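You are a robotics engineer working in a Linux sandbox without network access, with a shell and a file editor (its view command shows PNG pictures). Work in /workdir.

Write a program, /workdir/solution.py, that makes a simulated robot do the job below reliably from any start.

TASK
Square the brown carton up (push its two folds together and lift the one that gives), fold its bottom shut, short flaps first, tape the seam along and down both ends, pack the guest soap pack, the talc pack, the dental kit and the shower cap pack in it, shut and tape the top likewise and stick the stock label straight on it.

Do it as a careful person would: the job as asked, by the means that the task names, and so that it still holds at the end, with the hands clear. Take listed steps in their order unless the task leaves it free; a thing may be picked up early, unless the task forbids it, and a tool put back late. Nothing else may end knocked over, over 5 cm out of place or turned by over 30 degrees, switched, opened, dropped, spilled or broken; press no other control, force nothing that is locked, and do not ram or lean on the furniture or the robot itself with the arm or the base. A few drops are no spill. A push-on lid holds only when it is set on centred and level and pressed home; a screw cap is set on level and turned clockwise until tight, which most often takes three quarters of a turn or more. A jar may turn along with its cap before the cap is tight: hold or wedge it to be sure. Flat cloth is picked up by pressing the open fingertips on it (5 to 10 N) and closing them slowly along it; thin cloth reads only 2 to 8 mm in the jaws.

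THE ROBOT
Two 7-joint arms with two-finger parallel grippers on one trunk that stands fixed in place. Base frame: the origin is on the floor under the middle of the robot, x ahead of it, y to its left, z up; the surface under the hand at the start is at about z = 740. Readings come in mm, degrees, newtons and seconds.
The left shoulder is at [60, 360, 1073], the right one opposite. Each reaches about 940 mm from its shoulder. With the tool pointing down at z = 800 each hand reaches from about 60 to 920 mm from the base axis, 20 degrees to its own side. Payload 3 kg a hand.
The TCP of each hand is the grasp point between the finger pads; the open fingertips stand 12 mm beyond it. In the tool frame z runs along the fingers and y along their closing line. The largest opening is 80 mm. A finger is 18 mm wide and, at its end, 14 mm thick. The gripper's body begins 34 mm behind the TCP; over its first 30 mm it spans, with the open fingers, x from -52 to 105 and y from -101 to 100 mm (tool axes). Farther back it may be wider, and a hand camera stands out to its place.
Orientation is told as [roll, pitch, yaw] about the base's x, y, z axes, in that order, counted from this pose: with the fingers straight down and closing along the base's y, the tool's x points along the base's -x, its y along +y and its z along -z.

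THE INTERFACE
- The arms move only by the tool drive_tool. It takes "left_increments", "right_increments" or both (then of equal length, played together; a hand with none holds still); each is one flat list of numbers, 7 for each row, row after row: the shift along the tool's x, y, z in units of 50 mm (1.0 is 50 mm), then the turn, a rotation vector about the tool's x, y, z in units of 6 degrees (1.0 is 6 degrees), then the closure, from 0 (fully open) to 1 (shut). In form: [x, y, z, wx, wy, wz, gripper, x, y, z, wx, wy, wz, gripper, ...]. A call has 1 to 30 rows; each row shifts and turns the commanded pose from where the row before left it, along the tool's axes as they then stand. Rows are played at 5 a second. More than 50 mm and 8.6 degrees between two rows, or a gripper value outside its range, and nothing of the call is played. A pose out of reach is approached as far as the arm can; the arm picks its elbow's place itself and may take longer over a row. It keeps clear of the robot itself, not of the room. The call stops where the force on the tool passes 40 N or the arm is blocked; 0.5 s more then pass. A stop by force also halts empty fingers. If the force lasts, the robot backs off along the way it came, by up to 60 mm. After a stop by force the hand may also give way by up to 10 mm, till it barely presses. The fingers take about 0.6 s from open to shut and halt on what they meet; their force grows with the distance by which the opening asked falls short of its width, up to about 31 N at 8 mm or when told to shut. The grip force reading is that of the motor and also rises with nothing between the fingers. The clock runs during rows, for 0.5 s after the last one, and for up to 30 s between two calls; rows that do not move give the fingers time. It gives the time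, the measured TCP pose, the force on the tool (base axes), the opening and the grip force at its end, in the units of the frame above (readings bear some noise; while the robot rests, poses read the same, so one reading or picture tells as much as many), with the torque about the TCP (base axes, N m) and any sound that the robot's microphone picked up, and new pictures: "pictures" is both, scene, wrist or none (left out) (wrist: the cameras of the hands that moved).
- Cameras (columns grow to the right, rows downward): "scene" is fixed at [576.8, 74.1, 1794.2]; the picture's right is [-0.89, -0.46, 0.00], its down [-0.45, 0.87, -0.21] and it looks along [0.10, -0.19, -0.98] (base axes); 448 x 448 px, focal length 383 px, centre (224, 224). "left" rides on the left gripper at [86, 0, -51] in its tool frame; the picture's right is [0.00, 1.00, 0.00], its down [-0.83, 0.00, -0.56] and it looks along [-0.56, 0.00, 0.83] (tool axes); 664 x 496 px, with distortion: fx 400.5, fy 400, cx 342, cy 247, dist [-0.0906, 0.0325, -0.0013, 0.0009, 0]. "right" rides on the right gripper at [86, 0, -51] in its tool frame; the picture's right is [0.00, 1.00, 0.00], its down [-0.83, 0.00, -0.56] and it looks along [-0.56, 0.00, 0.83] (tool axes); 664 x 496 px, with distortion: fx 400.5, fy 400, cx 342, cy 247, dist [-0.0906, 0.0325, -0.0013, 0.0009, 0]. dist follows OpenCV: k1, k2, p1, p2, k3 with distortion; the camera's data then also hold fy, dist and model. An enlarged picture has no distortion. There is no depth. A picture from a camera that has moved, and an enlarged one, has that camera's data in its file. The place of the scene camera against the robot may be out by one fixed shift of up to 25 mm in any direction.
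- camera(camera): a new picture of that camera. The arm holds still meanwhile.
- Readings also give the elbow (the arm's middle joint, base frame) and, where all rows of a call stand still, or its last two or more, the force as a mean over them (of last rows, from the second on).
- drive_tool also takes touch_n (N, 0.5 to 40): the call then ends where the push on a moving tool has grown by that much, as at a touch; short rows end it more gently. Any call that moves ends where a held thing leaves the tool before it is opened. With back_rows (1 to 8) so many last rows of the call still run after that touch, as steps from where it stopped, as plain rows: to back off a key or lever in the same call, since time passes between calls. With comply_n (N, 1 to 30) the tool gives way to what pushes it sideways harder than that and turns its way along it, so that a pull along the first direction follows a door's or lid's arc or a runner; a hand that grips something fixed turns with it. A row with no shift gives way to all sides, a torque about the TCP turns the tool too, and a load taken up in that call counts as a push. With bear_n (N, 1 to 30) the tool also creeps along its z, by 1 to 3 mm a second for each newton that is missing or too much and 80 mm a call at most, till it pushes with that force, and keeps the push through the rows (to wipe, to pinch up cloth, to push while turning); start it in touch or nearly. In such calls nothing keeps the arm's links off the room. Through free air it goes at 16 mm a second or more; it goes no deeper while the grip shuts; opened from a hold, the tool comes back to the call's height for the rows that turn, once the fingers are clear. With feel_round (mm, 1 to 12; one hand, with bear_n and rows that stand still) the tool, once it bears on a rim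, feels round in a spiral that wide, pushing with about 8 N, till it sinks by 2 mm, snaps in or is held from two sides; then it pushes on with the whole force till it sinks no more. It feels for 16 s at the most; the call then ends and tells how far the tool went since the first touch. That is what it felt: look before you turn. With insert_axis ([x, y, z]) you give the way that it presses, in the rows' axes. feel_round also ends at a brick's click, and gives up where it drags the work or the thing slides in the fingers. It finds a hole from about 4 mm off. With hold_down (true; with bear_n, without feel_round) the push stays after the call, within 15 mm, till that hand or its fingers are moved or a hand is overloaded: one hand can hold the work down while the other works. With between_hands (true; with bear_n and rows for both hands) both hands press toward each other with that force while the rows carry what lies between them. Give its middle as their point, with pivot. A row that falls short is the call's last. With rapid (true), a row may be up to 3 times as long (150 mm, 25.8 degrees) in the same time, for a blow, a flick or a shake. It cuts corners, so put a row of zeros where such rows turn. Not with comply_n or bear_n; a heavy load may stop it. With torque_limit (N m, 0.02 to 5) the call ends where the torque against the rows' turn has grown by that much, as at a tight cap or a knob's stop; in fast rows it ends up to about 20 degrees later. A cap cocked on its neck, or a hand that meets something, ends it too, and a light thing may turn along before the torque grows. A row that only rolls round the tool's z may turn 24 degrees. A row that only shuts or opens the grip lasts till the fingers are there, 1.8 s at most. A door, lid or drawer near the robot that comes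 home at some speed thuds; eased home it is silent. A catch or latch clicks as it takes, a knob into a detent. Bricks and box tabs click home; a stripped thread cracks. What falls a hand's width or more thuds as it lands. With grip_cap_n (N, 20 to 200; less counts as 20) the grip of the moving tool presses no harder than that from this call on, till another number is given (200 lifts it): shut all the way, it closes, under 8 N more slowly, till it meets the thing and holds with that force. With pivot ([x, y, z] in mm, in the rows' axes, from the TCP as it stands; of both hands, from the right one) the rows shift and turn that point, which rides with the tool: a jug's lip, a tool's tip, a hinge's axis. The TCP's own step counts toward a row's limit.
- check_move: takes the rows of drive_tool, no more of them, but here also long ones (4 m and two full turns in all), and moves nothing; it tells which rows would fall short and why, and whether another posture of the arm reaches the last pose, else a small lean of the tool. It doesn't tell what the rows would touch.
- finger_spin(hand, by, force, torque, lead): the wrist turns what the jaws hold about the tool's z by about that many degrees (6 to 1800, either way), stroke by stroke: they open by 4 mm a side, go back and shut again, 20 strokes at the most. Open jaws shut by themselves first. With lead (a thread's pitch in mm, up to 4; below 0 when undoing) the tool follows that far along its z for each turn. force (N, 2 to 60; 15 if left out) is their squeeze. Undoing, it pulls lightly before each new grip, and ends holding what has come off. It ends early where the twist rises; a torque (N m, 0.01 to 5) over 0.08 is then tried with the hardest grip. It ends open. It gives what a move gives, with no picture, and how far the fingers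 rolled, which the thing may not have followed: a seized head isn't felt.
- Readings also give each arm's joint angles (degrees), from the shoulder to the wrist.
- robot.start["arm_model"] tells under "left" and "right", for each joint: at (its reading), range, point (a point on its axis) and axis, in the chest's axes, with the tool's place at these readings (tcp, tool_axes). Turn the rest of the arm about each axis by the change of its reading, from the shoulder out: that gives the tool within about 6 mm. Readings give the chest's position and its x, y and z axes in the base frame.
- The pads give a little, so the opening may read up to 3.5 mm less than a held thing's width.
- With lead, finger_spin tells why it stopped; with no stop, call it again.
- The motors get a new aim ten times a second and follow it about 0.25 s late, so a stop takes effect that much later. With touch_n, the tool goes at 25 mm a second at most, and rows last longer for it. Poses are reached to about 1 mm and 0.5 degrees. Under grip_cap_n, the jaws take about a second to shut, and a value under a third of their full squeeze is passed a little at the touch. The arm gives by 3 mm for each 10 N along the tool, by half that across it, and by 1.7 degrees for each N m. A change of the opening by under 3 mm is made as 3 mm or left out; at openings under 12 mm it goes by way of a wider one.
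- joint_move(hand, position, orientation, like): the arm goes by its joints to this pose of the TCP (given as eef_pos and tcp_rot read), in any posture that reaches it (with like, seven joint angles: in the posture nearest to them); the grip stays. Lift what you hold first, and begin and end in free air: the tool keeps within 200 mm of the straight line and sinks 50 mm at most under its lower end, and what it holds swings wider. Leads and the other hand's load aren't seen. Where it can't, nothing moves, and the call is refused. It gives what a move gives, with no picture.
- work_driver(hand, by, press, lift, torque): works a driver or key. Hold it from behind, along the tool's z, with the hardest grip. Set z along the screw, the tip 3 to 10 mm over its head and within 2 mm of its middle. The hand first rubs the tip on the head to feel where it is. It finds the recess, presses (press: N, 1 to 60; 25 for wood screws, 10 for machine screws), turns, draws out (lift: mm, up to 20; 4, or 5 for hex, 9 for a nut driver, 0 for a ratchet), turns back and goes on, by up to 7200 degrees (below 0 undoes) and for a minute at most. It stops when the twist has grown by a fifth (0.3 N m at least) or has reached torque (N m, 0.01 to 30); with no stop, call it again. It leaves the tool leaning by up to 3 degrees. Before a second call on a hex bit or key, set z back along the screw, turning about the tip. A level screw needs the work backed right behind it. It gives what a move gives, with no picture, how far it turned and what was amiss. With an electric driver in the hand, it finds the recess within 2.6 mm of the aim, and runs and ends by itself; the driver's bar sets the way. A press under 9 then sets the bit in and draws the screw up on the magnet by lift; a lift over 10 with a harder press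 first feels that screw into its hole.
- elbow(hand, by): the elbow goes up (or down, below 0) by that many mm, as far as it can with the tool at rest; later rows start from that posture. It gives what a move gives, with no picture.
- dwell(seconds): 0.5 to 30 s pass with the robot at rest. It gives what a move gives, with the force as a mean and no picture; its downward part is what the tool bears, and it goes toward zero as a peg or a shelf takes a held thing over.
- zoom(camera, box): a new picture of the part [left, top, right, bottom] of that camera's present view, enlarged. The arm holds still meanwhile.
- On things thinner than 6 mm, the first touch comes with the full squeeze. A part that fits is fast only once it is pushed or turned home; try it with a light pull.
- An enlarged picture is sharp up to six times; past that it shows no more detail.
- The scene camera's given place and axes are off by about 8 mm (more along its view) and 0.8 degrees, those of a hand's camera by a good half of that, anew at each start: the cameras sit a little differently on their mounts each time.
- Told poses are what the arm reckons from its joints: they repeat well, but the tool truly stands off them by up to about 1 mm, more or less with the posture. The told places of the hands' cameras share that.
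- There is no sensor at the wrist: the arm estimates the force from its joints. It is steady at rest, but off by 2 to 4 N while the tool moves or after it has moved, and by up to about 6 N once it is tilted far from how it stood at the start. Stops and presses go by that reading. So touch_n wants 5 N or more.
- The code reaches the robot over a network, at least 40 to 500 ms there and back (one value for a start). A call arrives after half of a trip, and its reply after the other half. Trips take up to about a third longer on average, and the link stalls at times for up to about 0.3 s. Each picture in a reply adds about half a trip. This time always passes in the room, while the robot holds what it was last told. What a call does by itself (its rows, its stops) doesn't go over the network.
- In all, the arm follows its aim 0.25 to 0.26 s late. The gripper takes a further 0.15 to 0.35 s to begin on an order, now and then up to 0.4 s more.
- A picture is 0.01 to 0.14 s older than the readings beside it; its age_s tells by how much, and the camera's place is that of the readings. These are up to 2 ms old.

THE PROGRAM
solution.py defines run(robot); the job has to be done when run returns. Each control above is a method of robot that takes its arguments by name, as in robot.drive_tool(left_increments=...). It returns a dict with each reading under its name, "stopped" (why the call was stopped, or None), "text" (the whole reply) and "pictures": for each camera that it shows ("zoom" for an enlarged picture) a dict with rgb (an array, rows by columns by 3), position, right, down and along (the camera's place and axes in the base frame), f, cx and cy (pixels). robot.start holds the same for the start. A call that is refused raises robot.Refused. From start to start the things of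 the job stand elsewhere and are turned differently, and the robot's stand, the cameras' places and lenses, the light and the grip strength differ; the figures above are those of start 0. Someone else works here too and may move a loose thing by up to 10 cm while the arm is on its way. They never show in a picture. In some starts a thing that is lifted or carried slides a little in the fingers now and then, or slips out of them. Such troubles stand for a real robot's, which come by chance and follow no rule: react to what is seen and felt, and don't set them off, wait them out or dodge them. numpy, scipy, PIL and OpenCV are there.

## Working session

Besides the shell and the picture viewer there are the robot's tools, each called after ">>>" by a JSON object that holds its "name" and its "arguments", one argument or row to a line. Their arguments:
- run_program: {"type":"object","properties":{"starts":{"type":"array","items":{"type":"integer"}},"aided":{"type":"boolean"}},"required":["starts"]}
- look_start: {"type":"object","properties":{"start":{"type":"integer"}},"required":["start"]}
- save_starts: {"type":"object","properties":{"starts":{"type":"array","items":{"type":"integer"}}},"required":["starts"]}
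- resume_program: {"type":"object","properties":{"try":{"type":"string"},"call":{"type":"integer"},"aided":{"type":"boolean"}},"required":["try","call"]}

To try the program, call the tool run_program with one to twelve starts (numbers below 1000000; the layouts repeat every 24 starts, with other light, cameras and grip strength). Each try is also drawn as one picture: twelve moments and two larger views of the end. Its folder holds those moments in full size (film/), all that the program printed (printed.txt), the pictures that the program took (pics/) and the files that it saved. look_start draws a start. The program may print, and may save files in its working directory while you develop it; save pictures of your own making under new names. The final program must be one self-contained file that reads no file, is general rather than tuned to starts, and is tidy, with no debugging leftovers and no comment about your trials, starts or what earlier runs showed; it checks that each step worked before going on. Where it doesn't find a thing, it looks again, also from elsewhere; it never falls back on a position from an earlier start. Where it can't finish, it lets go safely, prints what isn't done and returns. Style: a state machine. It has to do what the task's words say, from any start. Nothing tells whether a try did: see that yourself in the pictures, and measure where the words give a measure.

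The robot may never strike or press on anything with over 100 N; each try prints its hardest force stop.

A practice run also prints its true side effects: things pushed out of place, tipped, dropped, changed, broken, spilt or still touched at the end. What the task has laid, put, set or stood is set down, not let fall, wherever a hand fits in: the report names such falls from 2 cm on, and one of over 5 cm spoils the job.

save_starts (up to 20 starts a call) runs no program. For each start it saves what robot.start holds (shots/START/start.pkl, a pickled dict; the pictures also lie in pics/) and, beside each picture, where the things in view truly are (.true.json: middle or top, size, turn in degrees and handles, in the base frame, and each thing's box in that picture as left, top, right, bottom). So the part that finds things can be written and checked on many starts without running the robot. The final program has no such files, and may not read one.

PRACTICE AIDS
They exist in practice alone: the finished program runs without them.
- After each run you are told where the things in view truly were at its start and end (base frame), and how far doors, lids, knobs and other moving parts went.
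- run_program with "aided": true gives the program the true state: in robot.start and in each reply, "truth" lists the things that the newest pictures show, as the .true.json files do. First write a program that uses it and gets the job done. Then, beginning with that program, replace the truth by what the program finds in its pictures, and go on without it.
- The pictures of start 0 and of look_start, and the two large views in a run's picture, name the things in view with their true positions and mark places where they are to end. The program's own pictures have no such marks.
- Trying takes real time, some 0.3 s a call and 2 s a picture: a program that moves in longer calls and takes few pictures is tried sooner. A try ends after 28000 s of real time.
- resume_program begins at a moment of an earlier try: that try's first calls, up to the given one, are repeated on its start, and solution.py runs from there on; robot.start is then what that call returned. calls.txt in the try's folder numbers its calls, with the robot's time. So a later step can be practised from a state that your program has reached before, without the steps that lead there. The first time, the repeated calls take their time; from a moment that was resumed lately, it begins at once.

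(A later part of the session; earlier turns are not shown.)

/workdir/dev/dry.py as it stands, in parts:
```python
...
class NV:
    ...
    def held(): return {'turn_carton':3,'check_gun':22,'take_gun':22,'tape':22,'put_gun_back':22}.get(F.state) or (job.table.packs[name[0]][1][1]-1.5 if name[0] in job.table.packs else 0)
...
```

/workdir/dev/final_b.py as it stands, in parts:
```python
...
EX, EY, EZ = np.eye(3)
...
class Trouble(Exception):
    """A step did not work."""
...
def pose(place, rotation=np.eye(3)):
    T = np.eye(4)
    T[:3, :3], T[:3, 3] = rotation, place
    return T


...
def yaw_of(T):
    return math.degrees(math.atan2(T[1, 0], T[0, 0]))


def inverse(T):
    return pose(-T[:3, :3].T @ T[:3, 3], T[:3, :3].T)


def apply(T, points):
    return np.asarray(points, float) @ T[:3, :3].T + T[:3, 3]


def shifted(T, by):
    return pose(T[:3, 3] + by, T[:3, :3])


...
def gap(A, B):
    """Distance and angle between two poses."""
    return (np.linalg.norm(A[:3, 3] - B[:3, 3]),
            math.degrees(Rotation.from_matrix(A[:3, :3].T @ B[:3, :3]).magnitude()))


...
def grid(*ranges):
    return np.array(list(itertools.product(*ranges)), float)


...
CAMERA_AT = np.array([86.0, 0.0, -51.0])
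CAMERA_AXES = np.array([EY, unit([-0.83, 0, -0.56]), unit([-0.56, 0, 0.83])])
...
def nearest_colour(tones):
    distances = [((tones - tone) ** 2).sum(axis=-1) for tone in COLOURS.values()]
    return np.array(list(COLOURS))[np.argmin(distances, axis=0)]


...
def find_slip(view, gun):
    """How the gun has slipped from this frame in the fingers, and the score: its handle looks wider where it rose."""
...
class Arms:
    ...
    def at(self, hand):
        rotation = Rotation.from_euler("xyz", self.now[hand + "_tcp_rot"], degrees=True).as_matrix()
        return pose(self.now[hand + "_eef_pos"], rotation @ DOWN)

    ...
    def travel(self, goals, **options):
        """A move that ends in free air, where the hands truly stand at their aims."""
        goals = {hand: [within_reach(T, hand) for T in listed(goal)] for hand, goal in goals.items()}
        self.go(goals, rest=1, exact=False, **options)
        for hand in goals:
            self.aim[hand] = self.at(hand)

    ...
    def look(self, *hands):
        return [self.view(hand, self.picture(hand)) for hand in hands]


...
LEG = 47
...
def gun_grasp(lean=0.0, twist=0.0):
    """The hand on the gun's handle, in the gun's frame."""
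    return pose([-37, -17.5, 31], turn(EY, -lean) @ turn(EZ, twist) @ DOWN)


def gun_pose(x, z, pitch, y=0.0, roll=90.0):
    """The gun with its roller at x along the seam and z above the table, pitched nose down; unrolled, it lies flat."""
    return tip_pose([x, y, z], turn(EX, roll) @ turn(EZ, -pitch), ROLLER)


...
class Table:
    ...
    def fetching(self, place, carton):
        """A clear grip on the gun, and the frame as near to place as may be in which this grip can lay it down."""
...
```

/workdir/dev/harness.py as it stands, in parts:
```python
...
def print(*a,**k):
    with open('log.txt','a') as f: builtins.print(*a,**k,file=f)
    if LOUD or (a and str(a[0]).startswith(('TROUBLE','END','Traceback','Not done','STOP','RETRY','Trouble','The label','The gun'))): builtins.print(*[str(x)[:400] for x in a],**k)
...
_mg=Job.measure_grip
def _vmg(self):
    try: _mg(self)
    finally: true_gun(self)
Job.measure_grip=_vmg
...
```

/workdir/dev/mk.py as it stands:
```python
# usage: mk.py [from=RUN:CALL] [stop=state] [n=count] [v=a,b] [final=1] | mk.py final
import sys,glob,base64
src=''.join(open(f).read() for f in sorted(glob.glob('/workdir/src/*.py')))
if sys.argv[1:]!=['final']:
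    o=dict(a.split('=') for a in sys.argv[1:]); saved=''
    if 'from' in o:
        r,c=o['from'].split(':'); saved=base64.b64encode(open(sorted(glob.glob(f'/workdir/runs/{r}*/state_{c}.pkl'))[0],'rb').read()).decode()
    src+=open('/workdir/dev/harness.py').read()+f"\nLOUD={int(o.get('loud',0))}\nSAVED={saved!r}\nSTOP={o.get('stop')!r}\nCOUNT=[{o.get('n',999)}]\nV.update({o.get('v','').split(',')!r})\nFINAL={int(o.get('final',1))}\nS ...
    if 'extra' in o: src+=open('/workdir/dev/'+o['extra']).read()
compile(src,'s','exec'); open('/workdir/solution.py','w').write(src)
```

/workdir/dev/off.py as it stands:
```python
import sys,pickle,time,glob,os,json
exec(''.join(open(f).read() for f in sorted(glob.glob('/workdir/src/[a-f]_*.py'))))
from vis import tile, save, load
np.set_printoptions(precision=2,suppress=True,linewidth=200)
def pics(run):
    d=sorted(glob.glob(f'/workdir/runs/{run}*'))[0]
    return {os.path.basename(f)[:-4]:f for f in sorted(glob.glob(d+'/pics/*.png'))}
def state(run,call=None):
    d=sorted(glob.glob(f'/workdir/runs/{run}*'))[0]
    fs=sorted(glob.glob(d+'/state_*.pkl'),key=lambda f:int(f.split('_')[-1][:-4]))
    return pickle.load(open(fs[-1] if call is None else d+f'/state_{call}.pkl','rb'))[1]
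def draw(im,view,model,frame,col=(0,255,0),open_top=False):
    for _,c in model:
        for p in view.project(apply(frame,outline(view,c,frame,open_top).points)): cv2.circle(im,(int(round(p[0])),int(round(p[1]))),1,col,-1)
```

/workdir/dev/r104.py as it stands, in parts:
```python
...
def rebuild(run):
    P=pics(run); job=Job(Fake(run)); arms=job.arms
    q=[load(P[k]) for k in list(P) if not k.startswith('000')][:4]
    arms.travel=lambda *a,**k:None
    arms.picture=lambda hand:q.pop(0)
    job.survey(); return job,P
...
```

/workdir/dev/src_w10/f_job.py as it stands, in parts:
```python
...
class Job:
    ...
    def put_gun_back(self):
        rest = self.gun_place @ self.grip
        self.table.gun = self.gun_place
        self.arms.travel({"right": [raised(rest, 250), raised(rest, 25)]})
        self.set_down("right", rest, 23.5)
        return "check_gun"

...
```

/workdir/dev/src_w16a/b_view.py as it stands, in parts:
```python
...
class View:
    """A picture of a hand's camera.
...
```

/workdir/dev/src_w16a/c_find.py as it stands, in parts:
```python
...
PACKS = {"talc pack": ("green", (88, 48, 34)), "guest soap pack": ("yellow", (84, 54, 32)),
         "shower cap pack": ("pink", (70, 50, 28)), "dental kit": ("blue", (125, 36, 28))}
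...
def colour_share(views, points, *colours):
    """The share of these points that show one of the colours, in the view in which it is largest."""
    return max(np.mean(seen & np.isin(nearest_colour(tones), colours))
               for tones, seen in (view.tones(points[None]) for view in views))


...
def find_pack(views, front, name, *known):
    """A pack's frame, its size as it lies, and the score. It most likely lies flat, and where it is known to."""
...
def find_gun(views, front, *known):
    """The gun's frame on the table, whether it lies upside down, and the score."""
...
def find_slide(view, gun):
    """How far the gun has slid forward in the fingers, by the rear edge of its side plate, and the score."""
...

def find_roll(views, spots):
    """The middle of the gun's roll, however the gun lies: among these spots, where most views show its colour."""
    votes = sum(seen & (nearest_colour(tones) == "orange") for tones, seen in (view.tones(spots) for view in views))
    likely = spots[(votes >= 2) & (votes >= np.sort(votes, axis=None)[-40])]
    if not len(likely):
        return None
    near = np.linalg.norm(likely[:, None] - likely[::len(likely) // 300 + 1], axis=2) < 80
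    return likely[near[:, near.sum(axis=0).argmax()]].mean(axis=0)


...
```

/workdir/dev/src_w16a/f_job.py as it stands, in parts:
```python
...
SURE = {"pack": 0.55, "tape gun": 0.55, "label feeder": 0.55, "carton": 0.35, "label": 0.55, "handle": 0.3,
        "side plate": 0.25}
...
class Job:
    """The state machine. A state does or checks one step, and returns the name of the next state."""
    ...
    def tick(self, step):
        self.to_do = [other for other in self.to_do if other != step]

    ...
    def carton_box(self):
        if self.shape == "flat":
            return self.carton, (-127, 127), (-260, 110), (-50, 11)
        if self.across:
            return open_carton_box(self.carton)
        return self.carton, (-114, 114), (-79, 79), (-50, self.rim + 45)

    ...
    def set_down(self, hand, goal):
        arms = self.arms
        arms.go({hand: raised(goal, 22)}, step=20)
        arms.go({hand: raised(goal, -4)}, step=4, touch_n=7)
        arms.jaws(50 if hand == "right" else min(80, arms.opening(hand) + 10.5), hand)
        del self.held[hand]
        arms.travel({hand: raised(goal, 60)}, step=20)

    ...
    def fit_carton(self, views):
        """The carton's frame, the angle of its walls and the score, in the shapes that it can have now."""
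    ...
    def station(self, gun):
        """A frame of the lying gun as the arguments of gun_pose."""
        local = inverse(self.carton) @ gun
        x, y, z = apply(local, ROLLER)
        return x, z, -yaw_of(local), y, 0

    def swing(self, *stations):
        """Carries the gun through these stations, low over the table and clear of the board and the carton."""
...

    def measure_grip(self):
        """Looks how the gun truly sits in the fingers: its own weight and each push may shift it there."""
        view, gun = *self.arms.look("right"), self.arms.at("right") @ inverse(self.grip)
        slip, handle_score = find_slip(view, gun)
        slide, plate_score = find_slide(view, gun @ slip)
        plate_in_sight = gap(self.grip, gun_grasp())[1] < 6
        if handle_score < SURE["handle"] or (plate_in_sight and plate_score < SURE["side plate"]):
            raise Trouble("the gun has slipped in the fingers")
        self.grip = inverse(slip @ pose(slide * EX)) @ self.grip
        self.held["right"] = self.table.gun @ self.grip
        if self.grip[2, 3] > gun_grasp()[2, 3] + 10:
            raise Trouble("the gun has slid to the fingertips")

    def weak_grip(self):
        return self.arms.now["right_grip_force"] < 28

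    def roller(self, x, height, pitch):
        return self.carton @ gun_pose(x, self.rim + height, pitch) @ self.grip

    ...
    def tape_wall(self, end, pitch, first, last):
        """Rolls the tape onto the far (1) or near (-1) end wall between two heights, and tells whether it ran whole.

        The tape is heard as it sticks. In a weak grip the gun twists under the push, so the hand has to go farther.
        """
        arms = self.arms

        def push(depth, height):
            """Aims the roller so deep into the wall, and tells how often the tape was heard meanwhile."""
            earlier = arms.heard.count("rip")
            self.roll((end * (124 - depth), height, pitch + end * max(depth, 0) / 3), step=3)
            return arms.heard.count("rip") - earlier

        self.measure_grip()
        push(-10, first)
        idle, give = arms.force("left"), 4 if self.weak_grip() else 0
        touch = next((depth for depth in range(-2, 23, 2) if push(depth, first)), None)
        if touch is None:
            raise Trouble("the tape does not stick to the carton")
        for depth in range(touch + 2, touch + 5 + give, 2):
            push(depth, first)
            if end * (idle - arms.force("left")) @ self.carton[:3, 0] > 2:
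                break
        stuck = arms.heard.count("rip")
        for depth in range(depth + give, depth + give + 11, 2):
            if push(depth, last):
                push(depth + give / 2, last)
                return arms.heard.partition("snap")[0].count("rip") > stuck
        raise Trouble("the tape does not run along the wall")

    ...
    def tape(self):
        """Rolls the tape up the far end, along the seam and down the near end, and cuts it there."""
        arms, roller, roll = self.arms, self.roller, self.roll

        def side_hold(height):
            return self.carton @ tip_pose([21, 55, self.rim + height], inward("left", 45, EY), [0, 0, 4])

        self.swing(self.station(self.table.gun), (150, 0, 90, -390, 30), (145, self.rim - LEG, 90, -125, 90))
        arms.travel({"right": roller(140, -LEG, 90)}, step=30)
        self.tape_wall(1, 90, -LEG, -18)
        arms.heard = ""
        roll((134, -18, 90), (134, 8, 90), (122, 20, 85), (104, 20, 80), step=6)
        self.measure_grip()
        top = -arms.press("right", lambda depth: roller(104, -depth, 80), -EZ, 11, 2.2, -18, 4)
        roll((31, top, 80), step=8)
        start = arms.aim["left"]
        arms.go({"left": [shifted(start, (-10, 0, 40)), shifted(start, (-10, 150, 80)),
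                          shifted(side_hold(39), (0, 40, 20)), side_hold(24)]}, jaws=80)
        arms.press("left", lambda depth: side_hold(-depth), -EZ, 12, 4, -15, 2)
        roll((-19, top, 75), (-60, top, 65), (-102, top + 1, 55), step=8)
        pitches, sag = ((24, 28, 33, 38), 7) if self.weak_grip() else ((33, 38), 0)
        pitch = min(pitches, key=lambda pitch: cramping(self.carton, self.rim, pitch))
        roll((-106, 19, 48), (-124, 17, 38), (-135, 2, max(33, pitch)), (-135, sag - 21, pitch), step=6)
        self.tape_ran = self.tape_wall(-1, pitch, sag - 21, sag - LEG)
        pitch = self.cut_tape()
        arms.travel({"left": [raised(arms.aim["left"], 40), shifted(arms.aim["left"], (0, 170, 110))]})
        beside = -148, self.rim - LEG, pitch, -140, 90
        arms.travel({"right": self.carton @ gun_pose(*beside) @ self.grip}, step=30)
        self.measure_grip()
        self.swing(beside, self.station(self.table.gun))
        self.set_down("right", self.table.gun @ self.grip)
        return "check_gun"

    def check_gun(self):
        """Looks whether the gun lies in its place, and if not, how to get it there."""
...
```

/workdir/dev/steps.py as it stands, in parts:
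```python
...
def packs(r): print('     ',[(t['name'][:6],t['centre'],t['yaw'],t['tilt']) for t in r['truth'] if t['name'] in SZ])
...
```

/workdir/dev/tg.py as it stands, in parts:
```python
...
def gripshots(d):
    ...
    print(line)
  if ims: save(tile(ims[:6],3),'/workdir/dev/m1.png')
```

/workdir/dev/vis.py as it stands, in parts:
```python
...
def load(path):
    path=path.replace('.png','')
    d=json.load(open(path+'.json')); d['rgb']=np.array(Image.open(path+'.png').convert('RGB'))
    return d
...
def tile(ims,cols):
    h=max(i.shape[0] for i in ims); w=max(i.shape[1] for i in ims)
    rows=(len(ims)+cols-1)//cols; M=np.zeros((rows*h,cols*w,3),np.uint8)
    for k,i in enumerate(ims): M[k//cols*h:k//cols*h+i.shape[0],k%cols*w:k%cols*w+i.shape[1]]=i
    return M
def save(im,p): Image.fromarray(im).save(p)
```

```bash
cd /workdir/dev; grep -n "def tones" -A14 ../src/b_view.py; grep -n "def nearest_colour" -A12 ../src/*.py; grep -n "def colour_share" -A10 ../src/*.py; grep -n "def hide" -B2 -A12 ../src/b_view.py; grep -n "def __init__" -A28 ../src/b_view.py | head -60; cat > oh.py <<'E'
from tg import *
from multiprocessing import Pool
def one(d):
    out=[]
    for f,tool,mount,tone in gripshots(d):
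        v=View(load(f),mount,tone,22); gun=tool@inverse(shifted(gun_grasp(),9.5*EX))
        xs=np.arange(-40,-150,-4)
        tones,seen=v.tones(apply(gun,grid(xs,np.linspace(-24,-11,5),[20])))
        blue=(nearest_colour(tones)=='blue').reshape(len(xs),5); seen=seen.reshape(len(xs),5)
        slip,s=find_slip(v,gun)
        out.append((f,''.join(str(b.sum()) if s_.any() else '.' for b,s_ in zip(blue,seen)),s))
    return out
if __name__=='__main__':
    ds=sorted(glob.glob('/workdir/runs/09[68]_start*'))
    with Pool(6) as p: R=sum(p.map(one,ds),[])
    print(len(R)); c=collections.Counter(r[1] for r in R)
    for k,n in c.most_common(): 
        ex=[r for r in R if r[1]==k][0]; print(k,n,ex[0].split('runs/')[1],round(ex[2],2))
E
python3 oh.py
```

```text
75:    def tones(self, points):
76-        """The tone at these points (rows by columns by 3), and whether they are in view."""
77-        pixels = self.project(points)
78-        return self.sample(self.tone, pixels), self.sample(self.clear, pixels) > 0.99
79-
80-    def steps(self, points, ways, width):
81-        """For each piece of each of several placed models: the step in tone across it, and whether it is in view."""
82-        if width not in self.smooth:
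83-            self.smooth[width] = cv2.GaussianBlur(self.tone, (0, 0), width / 2)
84-        pixels = self.project(points)
85-        along = self.project(points + ways) - pixels
86-        across = along[..., ::-1] * (width, -width) / (np.linalg.norm(along, axis=-1, keepdims=True) + 1e-9)
87-        step = self.sample(self.smooth[width], pixels + across) - self.sample(self.smooth[width], pixels - across)
88-        seen = np.minimum(self.sample(self.clear, pixels + across), self.sample(self.clear, pixels - across))
89-        return (step.reshape(len(points), -1, 3, 3).mean(axis=2),
../src/c_find.py:38:def nearest_colour(tones):
../src/c_find.py-39-    distances = [((tones - tone) ** 2).sum(axis=-1) for tone in COLOURS.values()]
../src/c_find.py-40-    return np.array(list(COLOURS))[np.argmin(distances, axis=0)]
../src/c_find.py-41-
../src/c_find.py-42-
../src/c_find.py-43-def colour_share(views, points, *colours):
../src/c_find.py-44-    """The share of these points that show one of the colours, in the view in which it is largest."""
../src/c_find.py-45-    return max(np.mean(seen & np.isin(nearest_colour(tones), colours))
../src/c_find.py-46-               for tones, seen in (view.tones(points[None]) for view in views))
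../src/c_find.py-47-
../src/c_find.py-48-
../src/c_find.py-49-def patches(views, colour, height, front, area):
../src/c_find.py-50-    """The largest patches of a colour on a level plane above the table: for each, the frame of its rectangle."""
../src/c_find.py:43:def colour_share(views, points, *colours):
../src/c_find.py-44-    """The share of these points that show one of the colours, in the view in which it is largest."""
../src/c_find.py-45-    return max(np.mean(seen & np.isin(nearest_colour(tones), colours))
../src/c_find.py-46-               for tones, seen in (view.tones(points[None]) for view in views))
../src/c_find.py-47-
../src/c_find.py-48-
../src/c_find.py-49-def patches(views, colour, height, front, area):
../src/c_find.py-50-    """The largest patches of a colour on a level plane above the table: for each, the frame of its rectangle."""
../src/c_find.py-51-    xs, ys = np.arange(front - 30, 1020, 3), np.arange(-900, 520, 3)
../src/c_find.py-52-    points = grid(xs, [0], [TABLE + height])[:, None] + np.outer(ys, EY)
../src/c_find.py-53-    found = []
47-            self.hide_fingers(told @ inverse(pose(CAMERA_AT, CAMERA_AXES.T)), opening)
48-
49:    def hide_fingers(self, tool, opening):
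50-        for side in (-1, 1):
51-            corners = [[x, side * (opening / 2 + y), z] for x in (-12, 12)
52-                       for y, z in ((-2, 14), (16, 14), (-2, -10), (19, -10), (10, -40), (36, -40))]
53-            self.hide(apply(tool, corners))
54-
55:    def hide(self, points):
56-        """Leaves out what lies behind the hull of these points."""
57-        outline = cv2.convexHull(np.round(self.project(points)).clip(-5000, 5000).astype(np.int32))
58-        cv2.fillConvexPoly(self.clear, outline, 0.0)
59-
60-    def project(self, points):
61-        local = (np.asarray(points, float) - self.place) @ self.pose[:3, :3]
62-        depth = np.maximum(local[..., 2], 5.0)
63-        x, y = local[..., 0] / depth, local[..., 1] / depth
64-        k1, k2, p1, p2, k3 = self.distortion
65-        r = np.minimum(x * x + y * y, 2.0)
66-        gain = 1 + r * (k1 + r * (k2 + r * k3))
67-        return np.stack([x * gain + 2 * p1 * x * y + p2 * (r + 2 * x * x),
19:    def __init__(self, segments, piece=20.0):
20-        points, ways = [], []
21-        for a, b in np.asarray(segments, float):
22-            count = max(1, round(np.linalg.norm(b - a) / piece))
23-            shares = (np.arange(3 * count) + 0.5) / (3 * count)
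24-            points += list(a + np.outer(shares, b - a))
25-            ways += [unit(b - a)] * (3 * count)
26-        self.points, self.ways = np.array(points), np.array(ways)
27-
28-
29-class View:
30-    """A picture of a hand's camera.
31-
32-    Its tone is red over green, blue over green and brightness, as logarithms, counted from the table's tone.
33-    """
34-
35:    def __init__(self, picture, mount=np.eye(4), table=0.0, opening=None):
36-        told = pose(picture["position"], np.column_stack([picture[k] for k in ("right", "down", "along")]))
37-        self.pose = told @ mount
38-        self.place = self.pose[:3, 3]
39-        self.focus = np.array([picture["f"], picture["fy"]])
40-        self.centre = np.array([picture["cx"], picture["cy"]]) - 0.5
41-        self.distortion = picture["dist"]
42-        light = np.log(cv2.GaussianBlur(picture["rgb"].astype(np.float32), (0, 0), 0.8) + 12)
43-        self.tone = light @ TONE.T - np.float32(table)
44-        self.clear = np.ones(light.shape[:2], np.float32)
45-        self.smooth = {}
46-        if opening is not None:
47-            self.hide_fingers(told @ inverse(pose(CAMERA_AT, CAMERA_AXES.T)), opening)
48-
49-    def hide_fingers(self, tool, opening):
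50-        for side in (-1, 1):
51-            corners = [[x, side * (opening / 2 + y), z] for x in (-12, 12)
52-                       for y, z in ((-2, 14), (16, 14), (-2, -10), (19, -10), (10, -40), (36, -40))]
53-            self.hide(apply(tool, corners))
54-
55-    def hide(self, points):
56-        """Leaves out what lies behind the hull of these points."""
57-        outline = cv2.convexHull(np.round(self.project(points)).clip(-5000, 5000).astype(np.int32))
58-        cv2.fillConvexPoly(self.clear, outline, 0.0)
59-
60-    def project(self, points):
61-        local = (np.asarray(points, float) - self.place) @ self.pose[:3, :3]
62-        depth = np.maximum(local[..., 2], 5.0)
63-        x, y = local[..., 0] / depth, local[..., 1] / depthmultiprocessing.pool.RemoteTraceback: 
"""
Traceback (most recent call last):
  File "/workdir/dev/oh.py", line 8, in one
    tones,seen=v.tones(apply(gun,grid(xs,np.linspace(-24,-11,5),[20])))
               ~~~~~~~^^^^^^^^^^^^^^^^^^^^^^^^^^^^^^^^^^^^^^^^^^^^^^^^^
  File "<string>", line 191, in tones
  File "<string>", line 186, in sample
cv2.error: OpenCV(4.12.0) /io/opencv/modules/imgproc/src/imgwarp.cpp:1821: error: (-215:Assertion failed) ((map1.type() == CV_32FC2 || map1.type() == CV_16SC2) && map2.empty()) || (map1.type() == CV_32FC1 && map2.type() == CV_32FC1) in function 'remap'

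"""

The above exception was the direct cause of the following exception:

Traceback (most recent call last):
  File "/workdir/dev/oh.py", line 15, in <module>
    with Pool(6) as p: R=sum(p.map(one,ds),[])
                             ~~~~~^^^^^^^^
cv2.error: OpenCV(4.12.0) /io/opencv/modules/imgproc/src/imgwarp.cpp:1821: error: (-215:Assertion failed) ((map1.type() == CV_32FC2 || map1.type() == CV_16SC2) && map2.empty()) || (map1.type() == CV_32FC1 && map2.type() == CV_32FC1) in function 'remap'
```

```bash
cd /workdir/dev; sed -i 's/v.tones(apply(gun,grid(xs,np.linspace(-24,-11,5),\[20\])))/v.tones(apply(gun,grid(xs,np.linspace(-24,-11,5),[20]))[None])/' oh.py; python3 oh.py
```

```text
192
5555555555555555555......... 92 096_start113/pics/159_right.png 0.65
555555555555555555.......... 45 096_start112/pics/155_right.png 0.61
55555555555555555........... 16 096_start120/pics/160_right.png 0.63
55555555555555555555........ 16 096_start122/pics/201_right.png 0.7
555555550000000000.......... 3 098_start138/pics/187_right.png 0.5
5555555554444444444......... 2 096_start121/pics/256_right.png 0.7
555555555000000000.......... 2 098_start138/pics/410_right.png 0.56
0112300000000000000......... 1 096_start114/pics/171_right.png 0.08
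0132510000000000000......... 1 096_start114/pics/225_right.png 0.11
0012100000000000000......... 1 096_start114/pics/279_right.png 0.09
4533555555555555555......... 1 096_start114/pics/369_right.png 0.66
0011300000000000000......... 1 096_start114/pics/537_right.png 0.09
0255555100000000000......... 1 096_start114/pics/587_right.png 0.5
5432555555555555555......... 1 096_start114/pics/675_right.png 0.61
524444555555555555.......... 1 096_start115/pics/187_right.png 0.78
134555555555555555.......... 1 096_start115/pics/201_right.png 0.7
2135555555555555555......... 1 096_start117/pics/223_right.png 0.8
554555555555555555.......... 1 098_start100/pics/198_right.png 0.67
555550000000000000.......... 1 098_start104/pics/194_right.png 0.23
322222221000000000.......... 1 098_start107/pics/601_right.png 0.15
235555550000000000.......... 1 098_start138/pics/229_right.png 0.63
245555555000000000.......... 1 098_start138/pics/400_right.png 0.5
245455551000000000.......... 1 098_start138/pics/437_right.png 0.62
```

```bash
cd /workdir/dev; python3 - <<'E'
from off import *
ims=[]
for n in ['098_start138/pics/187_right','098_start138/pics/229_right','096_start114/pics/171_right','096_start114/pics/369_right','098_start107/pics/601_right','098_start100/pics/198_right']:
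    im=np.ascontiguousarray(load('/workdir/runs/'+n+'.png')['rgb']); im=cv2.resize(im,None,fx=.65,fy=.65,interpolation=cv2.INTER_AREA)
    cv2.putText(im,n,(3,14),0,.5,(255,0,0),1); ims.append(im)
save(tile(ims,3),'/workdir/dev/m1.png')
E
cat ../runs/096_start114/printed.txt
```

```text
Trouble in tape: the gun has slipped in the fingers
Trouble in tape: the gun has slipped in the fingers
Trouble in tape: the gun has slipped in the fingers
Trouble in tape: the gun has slipped in the fingers
Trouble in tape: the gun has slipped in the fingers
```

View /workdir/dev/m1.png

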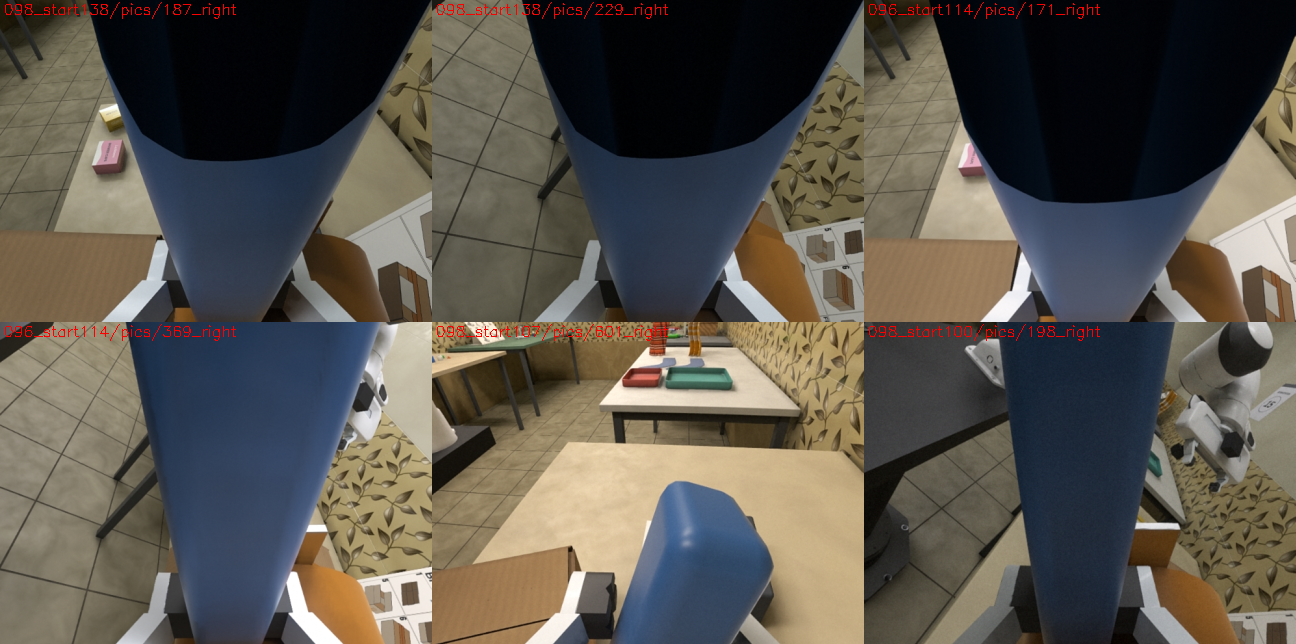

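```bash
cd /workdir; python3 - <<'E'
import re
p='src/c_find.py'; s=open(p).read()
s=s.replace('''def find_roll(views, spots):''','''def find_long_slide(view, gun):
    """How far the gun has slid forward in the fingers, if so far that its handle is seen to end."""
    for slide in range(108, 47, -4):
        across = apply(gun, grid([slide - 152], np.linspace(-30, -5, 6), [20]))
        if not colour_share([view], across, "blue", "dark"):
            return slide
    return 0


def find_roll(views, spots):''')
open(p,'w').write(s)
p='src/f_job.py'; s=open(p).read()
a=s.index('    def measure_grip(self):'); b=s.index('    def weak_grip(self):')
s=s[:a]+'''    def put_gun_back(self, *stations):
        self.arms.travel({"right": self.carton @ gun_pose(*stations[0]) @ self.grip}, step=30)
        self.swing(*stations, self.station(self.table.gun))
        self.set_down("right", self.table.gun @ self.grip)
        return "check_gun"

    def measure_grip(self):
        """Looks how the gun truly sits in the fingers, and tells whether it is held well enough to tape with."""
        view, gun = *self.arms.look("right"), self.arms.at("right") @ inverse(self.grip)
        slip, handle_score = find_slip(view, gun)
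        slide, plate_score = find_slide(view, gun @ slip)
        plate_hidden = gap(self.grip, gun_grasp())[1] > 6
        seated = handle_score > SURE["handle"] and (plate_hidden or plate_score > SURE["side plate"])
        shift = slip @ pose(slide * EX) if seated else pose(find_long_slide(view, gun) * EX)
        self.grip = inverse(shift) @ self.grip
        self.held["right"] = self.table.gun @ self.grip
        return seated and self.grip[2, 3] < gun_grasp()[2, 3] + 10

    def check_grip(self):
        if not self.measure_grip():
            raise Trouble("the gun has slipped in the fingers")

'''+s[b:]
s=s.replace('''        self.measure_grip()
        push(-10, first)''','''        push(-10, first)''')
s=s.replace('''        self.swing(self.station(self.table.gun), (150, 0, 90, -390, 30), (145, self.rim - LEG, 90, -125, 90))
        arms.travel({"right": roller(140, -LEG, 90)}, step=30)
''','''        beside = 145, self.rim - LEG, 90, -125, 90
        self.swing(self.station(self.table.gun), (150, 0, 90, -390, 30), beside)
        arms.travel({"right": roller(140, -LEG, 90)}, step=30)
        if not self.measure_grip():
            print("The gun has slipped in the fingers and is laid down to be taken anew.")
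            return self.put_gun_back(beside, (60, 0, 90, -400, 90), (60, 0, 90, -400, 30))
''')
s=s.replace('''(104, 20, 80), step=6)
        self.measure_grip()''','''(104, 20, 80), step=6)
        self.check_grip()''')
s=s.replace('''        self.tape_ran = self.tape_wall(-1''','''        self.check_grip()
        self.tape_ran = self.tape_wall(-1''')
s=s.replace('''        self.swing(beside, self.station(self.table.gun))
        self.set_down("right", self.table.gun @ self.grip)
        return "check_gun"

    def check_gun''','''        return self.put_gun_back(beside)

    def check_gun''')
open(p,'w').write(s)
p='dev/harness.py'; s=open(p).read()
s=s.replace("    try: _mg(self)\n","    try: return _mg(self)\n")
open(p,'w').write(s)
E
diff -r src dev/src_w16a
cd dev; cat > mk104.py <<'E'
from r104 import *
job,P=rebuild('098_start104'); t=job.table; arms=job.arms
V=lambda k:arms.view(k.split('_')[1],load(P[k]))
job.shape='open'; job.across=False; job.carton=t.work_place; t.flat_way=[]
job.carton=job.fit_carton([V('160_left'),V('161_right')])[0]; print(job.carton[:2,3],yaw_of(job.carton))
t.gun=find_gun([V('181_right')],t.front,t.gun)[0]
steps=t.fetching(t.gun,job.carton_box()); job.grip=shifted(steps[0],9.5*EX); print(job.grip)
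job.tick("square the carton")
t.packs={n:tuple(find_pack([V('226_left'),V('223_left')],t.front,n)[:2]) for n in PACKS}
print({n:p[0][:2,3] for n,p in t.packs.items()})
def dump(name,n):
    d={k:v for k,v in job.__dict__.items() if k not in ('robot','arms','table')}
    st=dict(job=d,table=t.__dict__,arms={k:v for k,v in arms.__dict__.items() if k in ('mount','table_tone','width')},n=n)
    pickle.dump((name,st),open(f'/workdir/runs/098_start104/state_{n}.pkl','wb'))
job.held={'right':t.gun@steps[0]}; arms.width={'left':38,'right':0}; dump('mid',158)
v=View(load(P['194_right']),arms.mount['right'],arms.table_tone['right'],22)
j=json.load(open(P['194_right'][:-4]+'.json')); tool=pose(j['position'],np.column_stack([j[k] for k in('right','down','along')]))@inverse(pose(CAMERA_AT,CAMERA_AXES.T))
print('long slide',find_long_slide(v,tool@inverse(job.grip)))
job.held={}; arms.width={'left':80,'right':80}; t.gun,t.gun_upturned,_=find_gun([V('216_right')],t.front); dump('rake_gun',180)
E
python3 mk104.py; cat > x_mid.py <<'E'

def _mid(self):
    beside = 145, self.rim - LEG, 90, -125, 90
    CUR[0]='mid'
    if not self.measure_grip():
        print('The gun slipped',self.grip[:3,3])
        return self.put_gun_back(beside, (60, 0, 90, -400, 90), (60, 0, 90, -400, 30))
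    raise Stop
Job.mid=_mid
E
python3 mk.py from=098_start104:158 stop=tape extra=x_mid.py v=mid; sed -n 156,160p ../runs/098_start104/calls.txt
```

```text
diff -r src/c_find.py dev/src_w16a/c_find.py
175,183d174
< def find_long_slide(view, gun):
<     """How far the gun has slid forward in the fingers, if so far that its handle is seen to end."""
<     for slide in range(108, 47, -4):
<         across = apply(gun, grid([slide - 152], np.linspace(-30, -5, 6), [20]))
<         if not colour_share([view], across, "blue", "dark"):
<             return slide
<     return 0
< 
< 
diff -r src/f_job.py dev/src_w16a/f_job.py
700,705d699
<     def put_gun_back(self, *stations):
<         self.arms.travel({"right": self.carton @ gun_pose(*stations[0]) @ self.grip}, step=30)
<         self.swing(*stations, self.station(self.table.gun))
<         self.set_down("right", self.table.gun @ self.grip)
<         return "check_gun"
< 
707c701
<         """Looks how the gun truly sits in the fingers, and tells whether it is held well enough to tape with."""
---
>         """Looks how the gun truly sits in the fingers: its own weight and each push may shift it there."""
711,719c705,706
<         plate_hidden = gap(self.grip, gun_grasp())[1] > 6
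<         seated = handle_score > SURE["handle"] and (plate_hidden or plate_score > SURE["side plate"])
<         shift = slip @ pose(slide * EX) if seated else pose(find_long_slide(view, gun) * EX)
<         self.grip = inverse(shift) @ self.grip
<         self.held["right"] = self.table.gun @ self.grip
<         return seated and self.grip[2, 3] < gun_grasp()[2, 3] + 10
< 
<     def check_grip(self):
<         if not self.measure_grip():
---
>         plate_in_sight = gap(self.grip, gun_grasp())[1] < 6
>         if handle_score < SURE["handle"] or (plate_in_sight and plate_score < SURE["side plate"]):
720a708,711
>         self.grip = inverse(slip @ pose(slide * EX)) @ self.grip
>         self.held["right"] = self.table.gun @ self.grip
>         if self.grip[2, 3] > gun_grasp()[2, 3] + 10:
>             raise Trouble("the gun has slid to the fingertips")
743a735
>         self.measure_grip()
780,781c772
<         beside = 145, self.rim - LEG, 90, -125, 90
<         self.swing(self.station(self.table.gun), (150, 0, 90, -390, 30), beside)
---
>         self.swing(self.station(self.table.gun), (150, 0, 90, -390, 30), (145, self.rim - LEG, 90, -125, 90))
783,785d773
<         if not self.measure_grip():
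<             print("The gun has slipped in the fingers and is laid down to be taken anew.")
<             return self.put_gun_back(beside, (60, 0, 90, -400, 90), (60, 0, 90, -400, 30))
789c777
<         self.check_grip()
---
>         self.measure_grip()
800d787
<         self.check_grip()
807c794,796
<         return self.put_gun_back(beside)
---
>         self.swing(beside, self.station(self.table.gun))
>         self.set_down("right", self.table.gun @ self.grip)
>         return "check_gun"
[ 628.   -164.75] 0.0
[[ -1.    0.    0.  -27.5]
 [  0.    1.    0.  -17.5]
 [  0.    0.   -1.   31. ]
 [  0.    0.    0.    1. ]]
{'talc pack': array([819.75, 201.4 ]), 'guest soap pack': array([592.25, 140.75]), 'shower cap pack': array([732.12, 176.65]), 'dental kit': array([610.87, 241.  ])}
long slide 92
156 382.7 s drive_tool
157 384.0 s drive_tool
158 385.9 s drive_tool
159 386.1 s camera
160 388.8 s drive_tool
```

>>> {"name": "resume_program", "arguments": {
  "try": "098_start104",
  "call": 158,
  "aided": true
}}

```text
start 104: the program ran to its end; ended at 509 s after 66 calls; force stops 0; side effects: gc carton back bottom is still touched; gc carton front bottom is still touched; gc gun is still touched; picture: runs/099_start104/film.png
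truly, at the start (base frame, mm): brown carton middle [720.0, -225.0, 742.0], turned -90.0 degrees; guest soap pack middle [591.0, 10.0, 756.0], turned 14.0 degrees; brown carton inside top [675.0, -225.0, 818.0], turned -90.0 degrees; talc pack middle [849.0, 150.0, 757.0], turned -114.0 degrees; dental kit middle [690.0, 10.0, 754.0], turned -93.0 degrees; shower cap pack middle [732.0, 177.0, 754.0], turned 44.0 degrees; stock label middle [845.0, 0.0, 815.0], turned -90.0 degrees; brown carton back bottom flap middle [631.0, -375.0, 751.0], turned to 0.0 degrees (shut 90.0, open 0.0); brown carton front bottom flap middle [631.0, -225.0, 742.0], turned to 0.0 degrees (shut 90.0, open 0.0); brown carton left bottom flap middle [635.0, -190.0, 748.0], turned to 0.0 degrees (shut 90.0, open 0.0); brown carton back wall middle [720.0, -375.0, 751.0], turned to 178.0 degrees (shut 90.0, open 0.0); brown carton left wall middle [720.0, -190.0, 748.0], turned to 2.0 degrees (shut 90.0, open 0.0); brown carton back top flap middle [809.0, -375.0, 751.0], turned to 0.0 degrees (shut 90.0, open 0.0); brown carton front top flap middle [809.0, -225.0, 742.0], turned to 0.0 degrees (shut 90.0, open 0.0); brown carton left top flap middle [805.0, -190.0, 748.0], turned to 0.0 degrees (shut 90.0, open 0.0); label feeder middle [871.0, 0.0, 777.0], turned -90.0 degrees
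truly, at the end (base frame, mm): brown carton middle [640.0, -92.0, 866.0], turned 180.0 degrees; guest soap pack middle [592.0, 140.0, 756.0], turned 0.0 degrees; brown carton inside top [640.0, -169.0, 911.0], turned 180.0 degrees; talc pack middle [819.0, 202.0, 757.0], turned -113.0 degrees; dental kit middle [611.0, 240.0, 754.0], turned -180.0 degrees; shower cap pack middle [732.0, 177.0, 754.0], turned 44.0 degrees; stock label middle [845.0, 0.0, 815.0], turned -90.0 degrees; blue tape gun middle [742.0, -635.0, 769.0], turned 9.0 degrees; brown carton right wall middle [525.0, -169.0, 866.0], turned to 87.5 degrees (shut 90.0, open 0.0); brown carton back bottom flap middle [634.0, -208.0, 917.0], turned to 90.3 degrees (shut 90.0, open 0.0); brown carton front bottom flap middle [640.0, -130.0, 917.0], turned to 90.3 degrees (shut 90.0, open 0.0); brown carton right top flap middle [525.0, -169.0, 781.0], turned to -0.0 degrees (shut 90.0, open 0.0); brown carton left bottom flap middle [711.0, -168.0, 913.0], turned to 90.0 degrees (shut 90.0, open 0.0); brown carton front top flap middle [640.0, -93.0, 778.0], turned to 1.1 degrees (shut 90.0, open 0.0); brown carton left wall middle [749.0, -169.0, 866.0], turned to 87.5 degrees (shut 90.0, open 0.0); brown carton left top flap middle [749.0, -169.0, 782.0], turned to 0.0 degrees (shut 90.0, open 0.0)
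truly, parts that move: brown carton back bottom flap turns from 90 (shut) to 0 (open) degrees: 0 at the start, 0 to 90.3 on the way, 90.3 at the end; brown carton front bottom flap turns from 90 (shut) to 0 (open) degrees: 0 at the start, 0 to 90.3 on the way, 90.3 at the end; brown carton left bottom flap turns from 90 (shut) to 0 (open) degrees: 0 at the start, 0 to 141.8 on the way, 90 at the end; brown carton back wall turns from 90 (shut) to 0 (open) degrees: 178 at the start, 45 to 178 on the way, 92.5 at the end; brown carton left wall turns from 90 (shut) to 0 (open) degrees: 2 at the start, 2 to 135 on the way, 87.5 at the end; brown carton back top flap turns from 90 (shut) to 0 (open) degrees: 0 at the start, 0 to 1.8 on the way, 0.2 at the end; brown carton front top flap turns from 90 (shut) to 0 (open) degrees: 0 at the start, 0 to 1.4 on the way, 1.1 at the end; brown carton left top flap turns from 90 (shut) to 0 (open) degrees: 0 at the start, 0 to 0 on the way, 0 at the end
The gun slipped [-115.5  -17.5   31. ]
STOP at tape 223
END 223 508.7
```

```bash
cd /workdir; cat runs/099_start104/log.txt | cut -c1-260; cd dev; python3 mk.py from=098_start104:180 n=1 v=rake_gun
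```

```text
 slip -75.2 roller [-115.8    0.   124.9] s=0.27 slide 0.0/0.07 true c[27. -0. 30.] h[-65. -18.  15.]The gun slipped [-115.5  -17.5   31. ]

    #160 R p=[ 806. -292. 1128.] e=[ 0.  -0.2 -0.2] F=[-1.8  0.1 -2.4] o=21.8  
    #162 R p=[ 626. -672.  791.] e=[ 0.  -0.5  2.2] F=[1.9 2.4 3.8] o=21.8  
    #163 R p=[ 626. -670.  792.] e=[-0.7  0.7 -1. ] F=[1.5 0.3 2.3] o=21.8  
    #164 R p=[ 626. -670.  789.] e=[0. 0. 0.] F=[0.7 0.2 2.6] o=21.8  stopped in row 4 (right hand): the force on the tool changed by as much as was asked; the commanded pose now lies on the row's line, as far along as the tool got
    #165 R p=[ 626. -669.  787.] e=[-0.3  0.5 -1.6] F=[ 1.5 -0.  -0.1] o=49.8  
    #166 R p=[ 626. -670.  830.] e=[-0.7  0.8 -1.5] F=[-0.7 -0.2 -1.2] o=49.8  [check_gun 166]  gun [ 762. -629.] 10 s=0.82[fetch_gun 168][check_gun 177]  gun [ 738. -634.] 9 s=0.83[check_tape 179]  fits 0.36 0.58  fits 0.51 0.51  C [ 639. -126.] -11 s=0.51 a=
[check_place 185]  fits 0.54 0.54  C [ 639. -126.] -11 s=0.54 a=90 e=[ 0.2 -0.1] -0.3 W=88.2 B[88 . 53 53] T[. . 1 0] t90
[shove 188] between_hands=-0.039 between_hands=7.445[check_place 195]  fits 0.57 0.57  C [ 635. -167.] -0 s=0.57 a=90 e=[-2.3  4.1] -0.4 W=87.9 B[89 . 53 53] T[0 . 0 1] t90
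[fold_long 198][take_gun 214]  gun [ 738. -634.] 9 s=0.83STOP at tape 223
END 223 508.7
W=87.5 B[90 . 90 90] T[0 -0 1 .] t90
```

View /workdir/runs/099_start104/film.png

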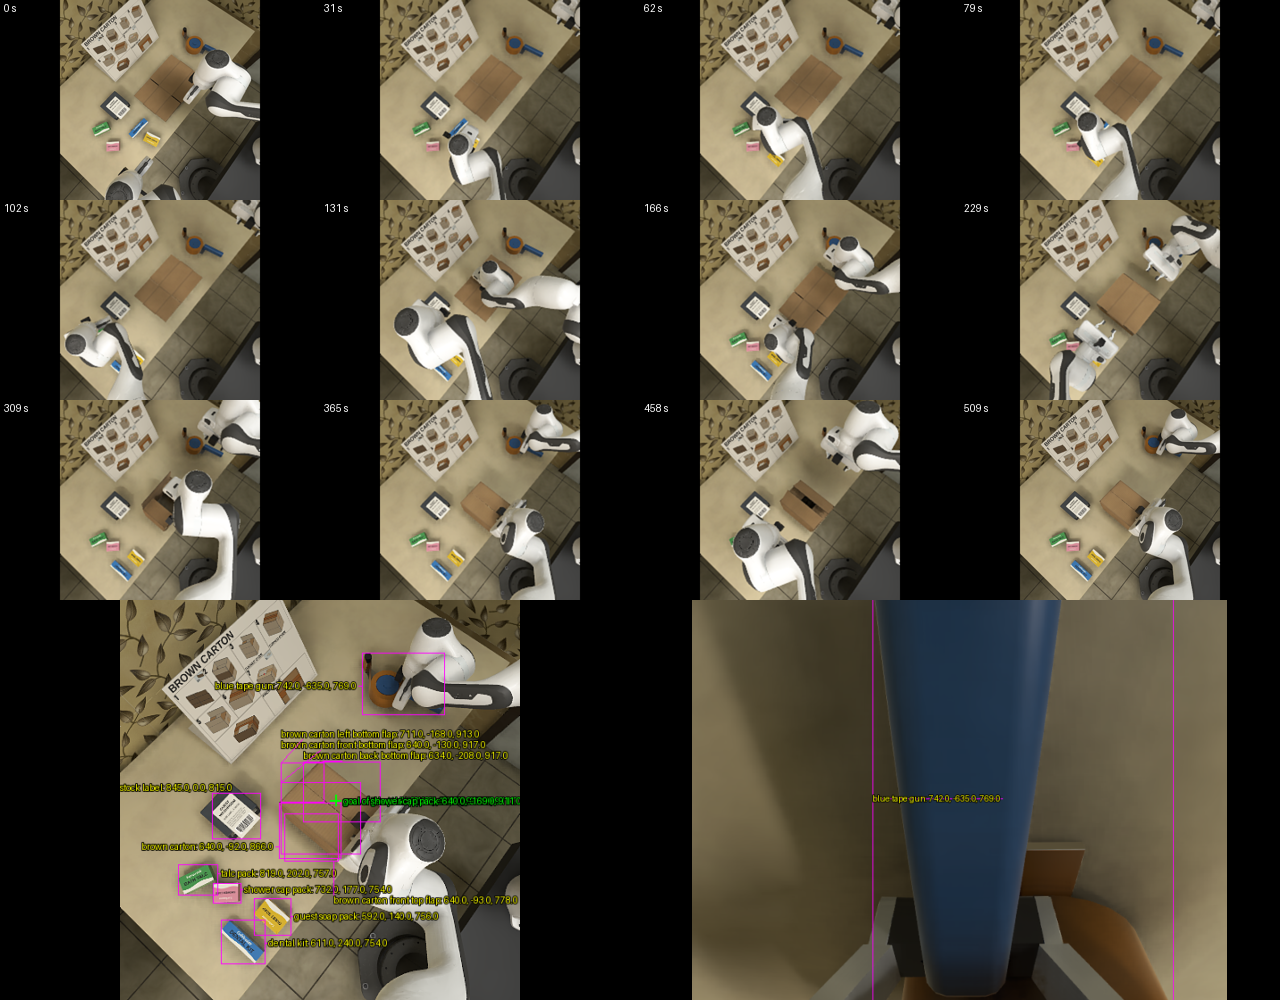

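>>> {"name": "resume_program", "arguments": {
  "try": "098_start104",
  "call": 180,
  "aided": true
}}

```text
start 104: the program ran to its end; ended at 454 s after 17 calls; force stops 0; side effects: none; picture: runs/100_start104/film.png
truly, at the start (base frame, mm): brown carton middle [720.0, -225.0, 742.0], turned -90.0 degrees; guest soap pack middle [591.0, 10.0, 756.0], turned 14.0 degrees; brown carton inside top [675.0, -225.0, 818.0], turned -90.0 degrees; talc pack middle [849.0, 150.0, 757.0], turned -114.0 degrees; dental kit middle [690.0, 10.0, 754.0], turned -93.0 degrees; shower cap pack middle [732.0, 177.0, 754.0], turned 44.0 degrees; stock label middle [845.0, 0.0, 815.0], turned -90.0 degrees; brown carton back bottom flap middle [631.0, -375.0, 751.0], turned to 0.0 degrees (shut 90.0, open 0.0); brown carton front bottom flap middle [631.0, -225.0, 742.0], turned to 0.0 degrees (shut 90.0, open 0.0); brown carton left bottom flap middle [635.0, -190.0, 748.0], turned to 0.0 degrees (shut 90.0, open 0.0); brown carton back wall middle [720.0, -375.0, 751.0], turned to 178.0 degrees (shut 90.0, open 0.0); brown carton left wall middle [720.0, -190.0, 748.0], turned to 2.0 degrees (shut 90.0, open 0.0); brown carton back top flap middle [809.0, -375.0, 751.0], turned to 0.0 degrees (shut 90.0, open 0.0); brown carton front top flap middle [809.0, -225.0, 742.0], turned to 0.0 degrees (shut 90.0, open 0.0); brown carton left top flap middle [805.0, -190.0, 748.0], turned to 0.0 degrees (shut 90.0, open 0.0); label feeder middle [871.0, 0.0, 777.0], turned -90.0 degrees
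truly, at the end (base frame, mm): brown carton middle [626.0, -88.0, 866.0], turned -180.0 degrees; guest soap pack middle [592.0, 140.0, 756.0], turned 0.0 degrees; brown carton inside top [627.0, -164.0, 911.0], turned -180.0 degrees; talc pack middle [819.0, 202.0, 757.0], turned -113.0 degrees; dental kit middle [611.0, 240.0, 754.0], turned -180.0 degrees; shower cap pack middle [732.0, 177.0, 754.0], turned 44.0 degrees; stock label middle [845.0, 0.0, 815.0], turned -90.0 degrees; blue tape gun middle [958.0, -174.0, 767.0], turned -93.0 degrees; leaflet middle [1116.0, -324.0, 873.0], turned -94.0 degrees; brown carton left top flap middle [737.0, -164.0, 782.0], turned to 0.0 degrees (shut 90.0, open 0.0); brown carton left wall middle [737.0, -164.0, 866.0], turned to 88.3 degrees (shut 90.0, open 0.0); brown carton left bottom flap middle [698.0, -163.0, 914.0], turned to 88.4 degrees (shut 90.0, open 0.0); brown carton front bottom flap middle [627.0, -118.0, 940.0], turned to 53.2 degrees (shut 90.0, open 0.0); label feeder middle [871.0, 0.0, 777.0], turned -90.0 degrees; brown carton back bottom flap middle [623.0, -211.0, 940.0], turned to 53.1 degrees (shut 90.0, open 0.0); brown carton front top flap middle [626.0, -88.0, 778.0], turned to 1.2 degrees (shut 90.0, open 0.0)
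truly, parts that move: brown carton back bottom flap turns from 90 (shut) to 0 (open) degrees: 0 at the start, 0 to 90.2 on the way, 53.1 at the end; brown carton front bottom flap turns from 90 (shut) to 0 (open) degrees: 0 at the start, 0 to 90.3 on the way, 53.2 at the end; brown carton left bottom flap turns from 90 (shut) to 0 (open) degrees: 0 at the start, 0 to 90 on the way, 88.4 at the end; brown carton back wall turns from 90 (shut) to 0 (open) degrees: 178 at the start, 91.7 to 178 on the way, 91.7 at the end; brown carton left wall turns from 90 (shut) to 0 (open) degrees: 2 at the start, 2 to 88.3 on the way, 88.3 at the end; brown carton back top flap turns from 90 (shut) to 0 (open) degrees: 0 at the start, 0 to 1.5 on the way, 1 at the end; brown carton front top flap turns from 90 (shut) to 0 (open) degrees: 0 at the start, 0 to 1.2 on the way, 1.2 at the end; brown carton left top flap turns from 90 (shut) to 0 (open) degrees: 0 at the start, 0 to 0 on the way, 0 at the end
Trouble in rake_gun: a hand cannot reach its place
STOP at recover 196
END 196 453.6
```

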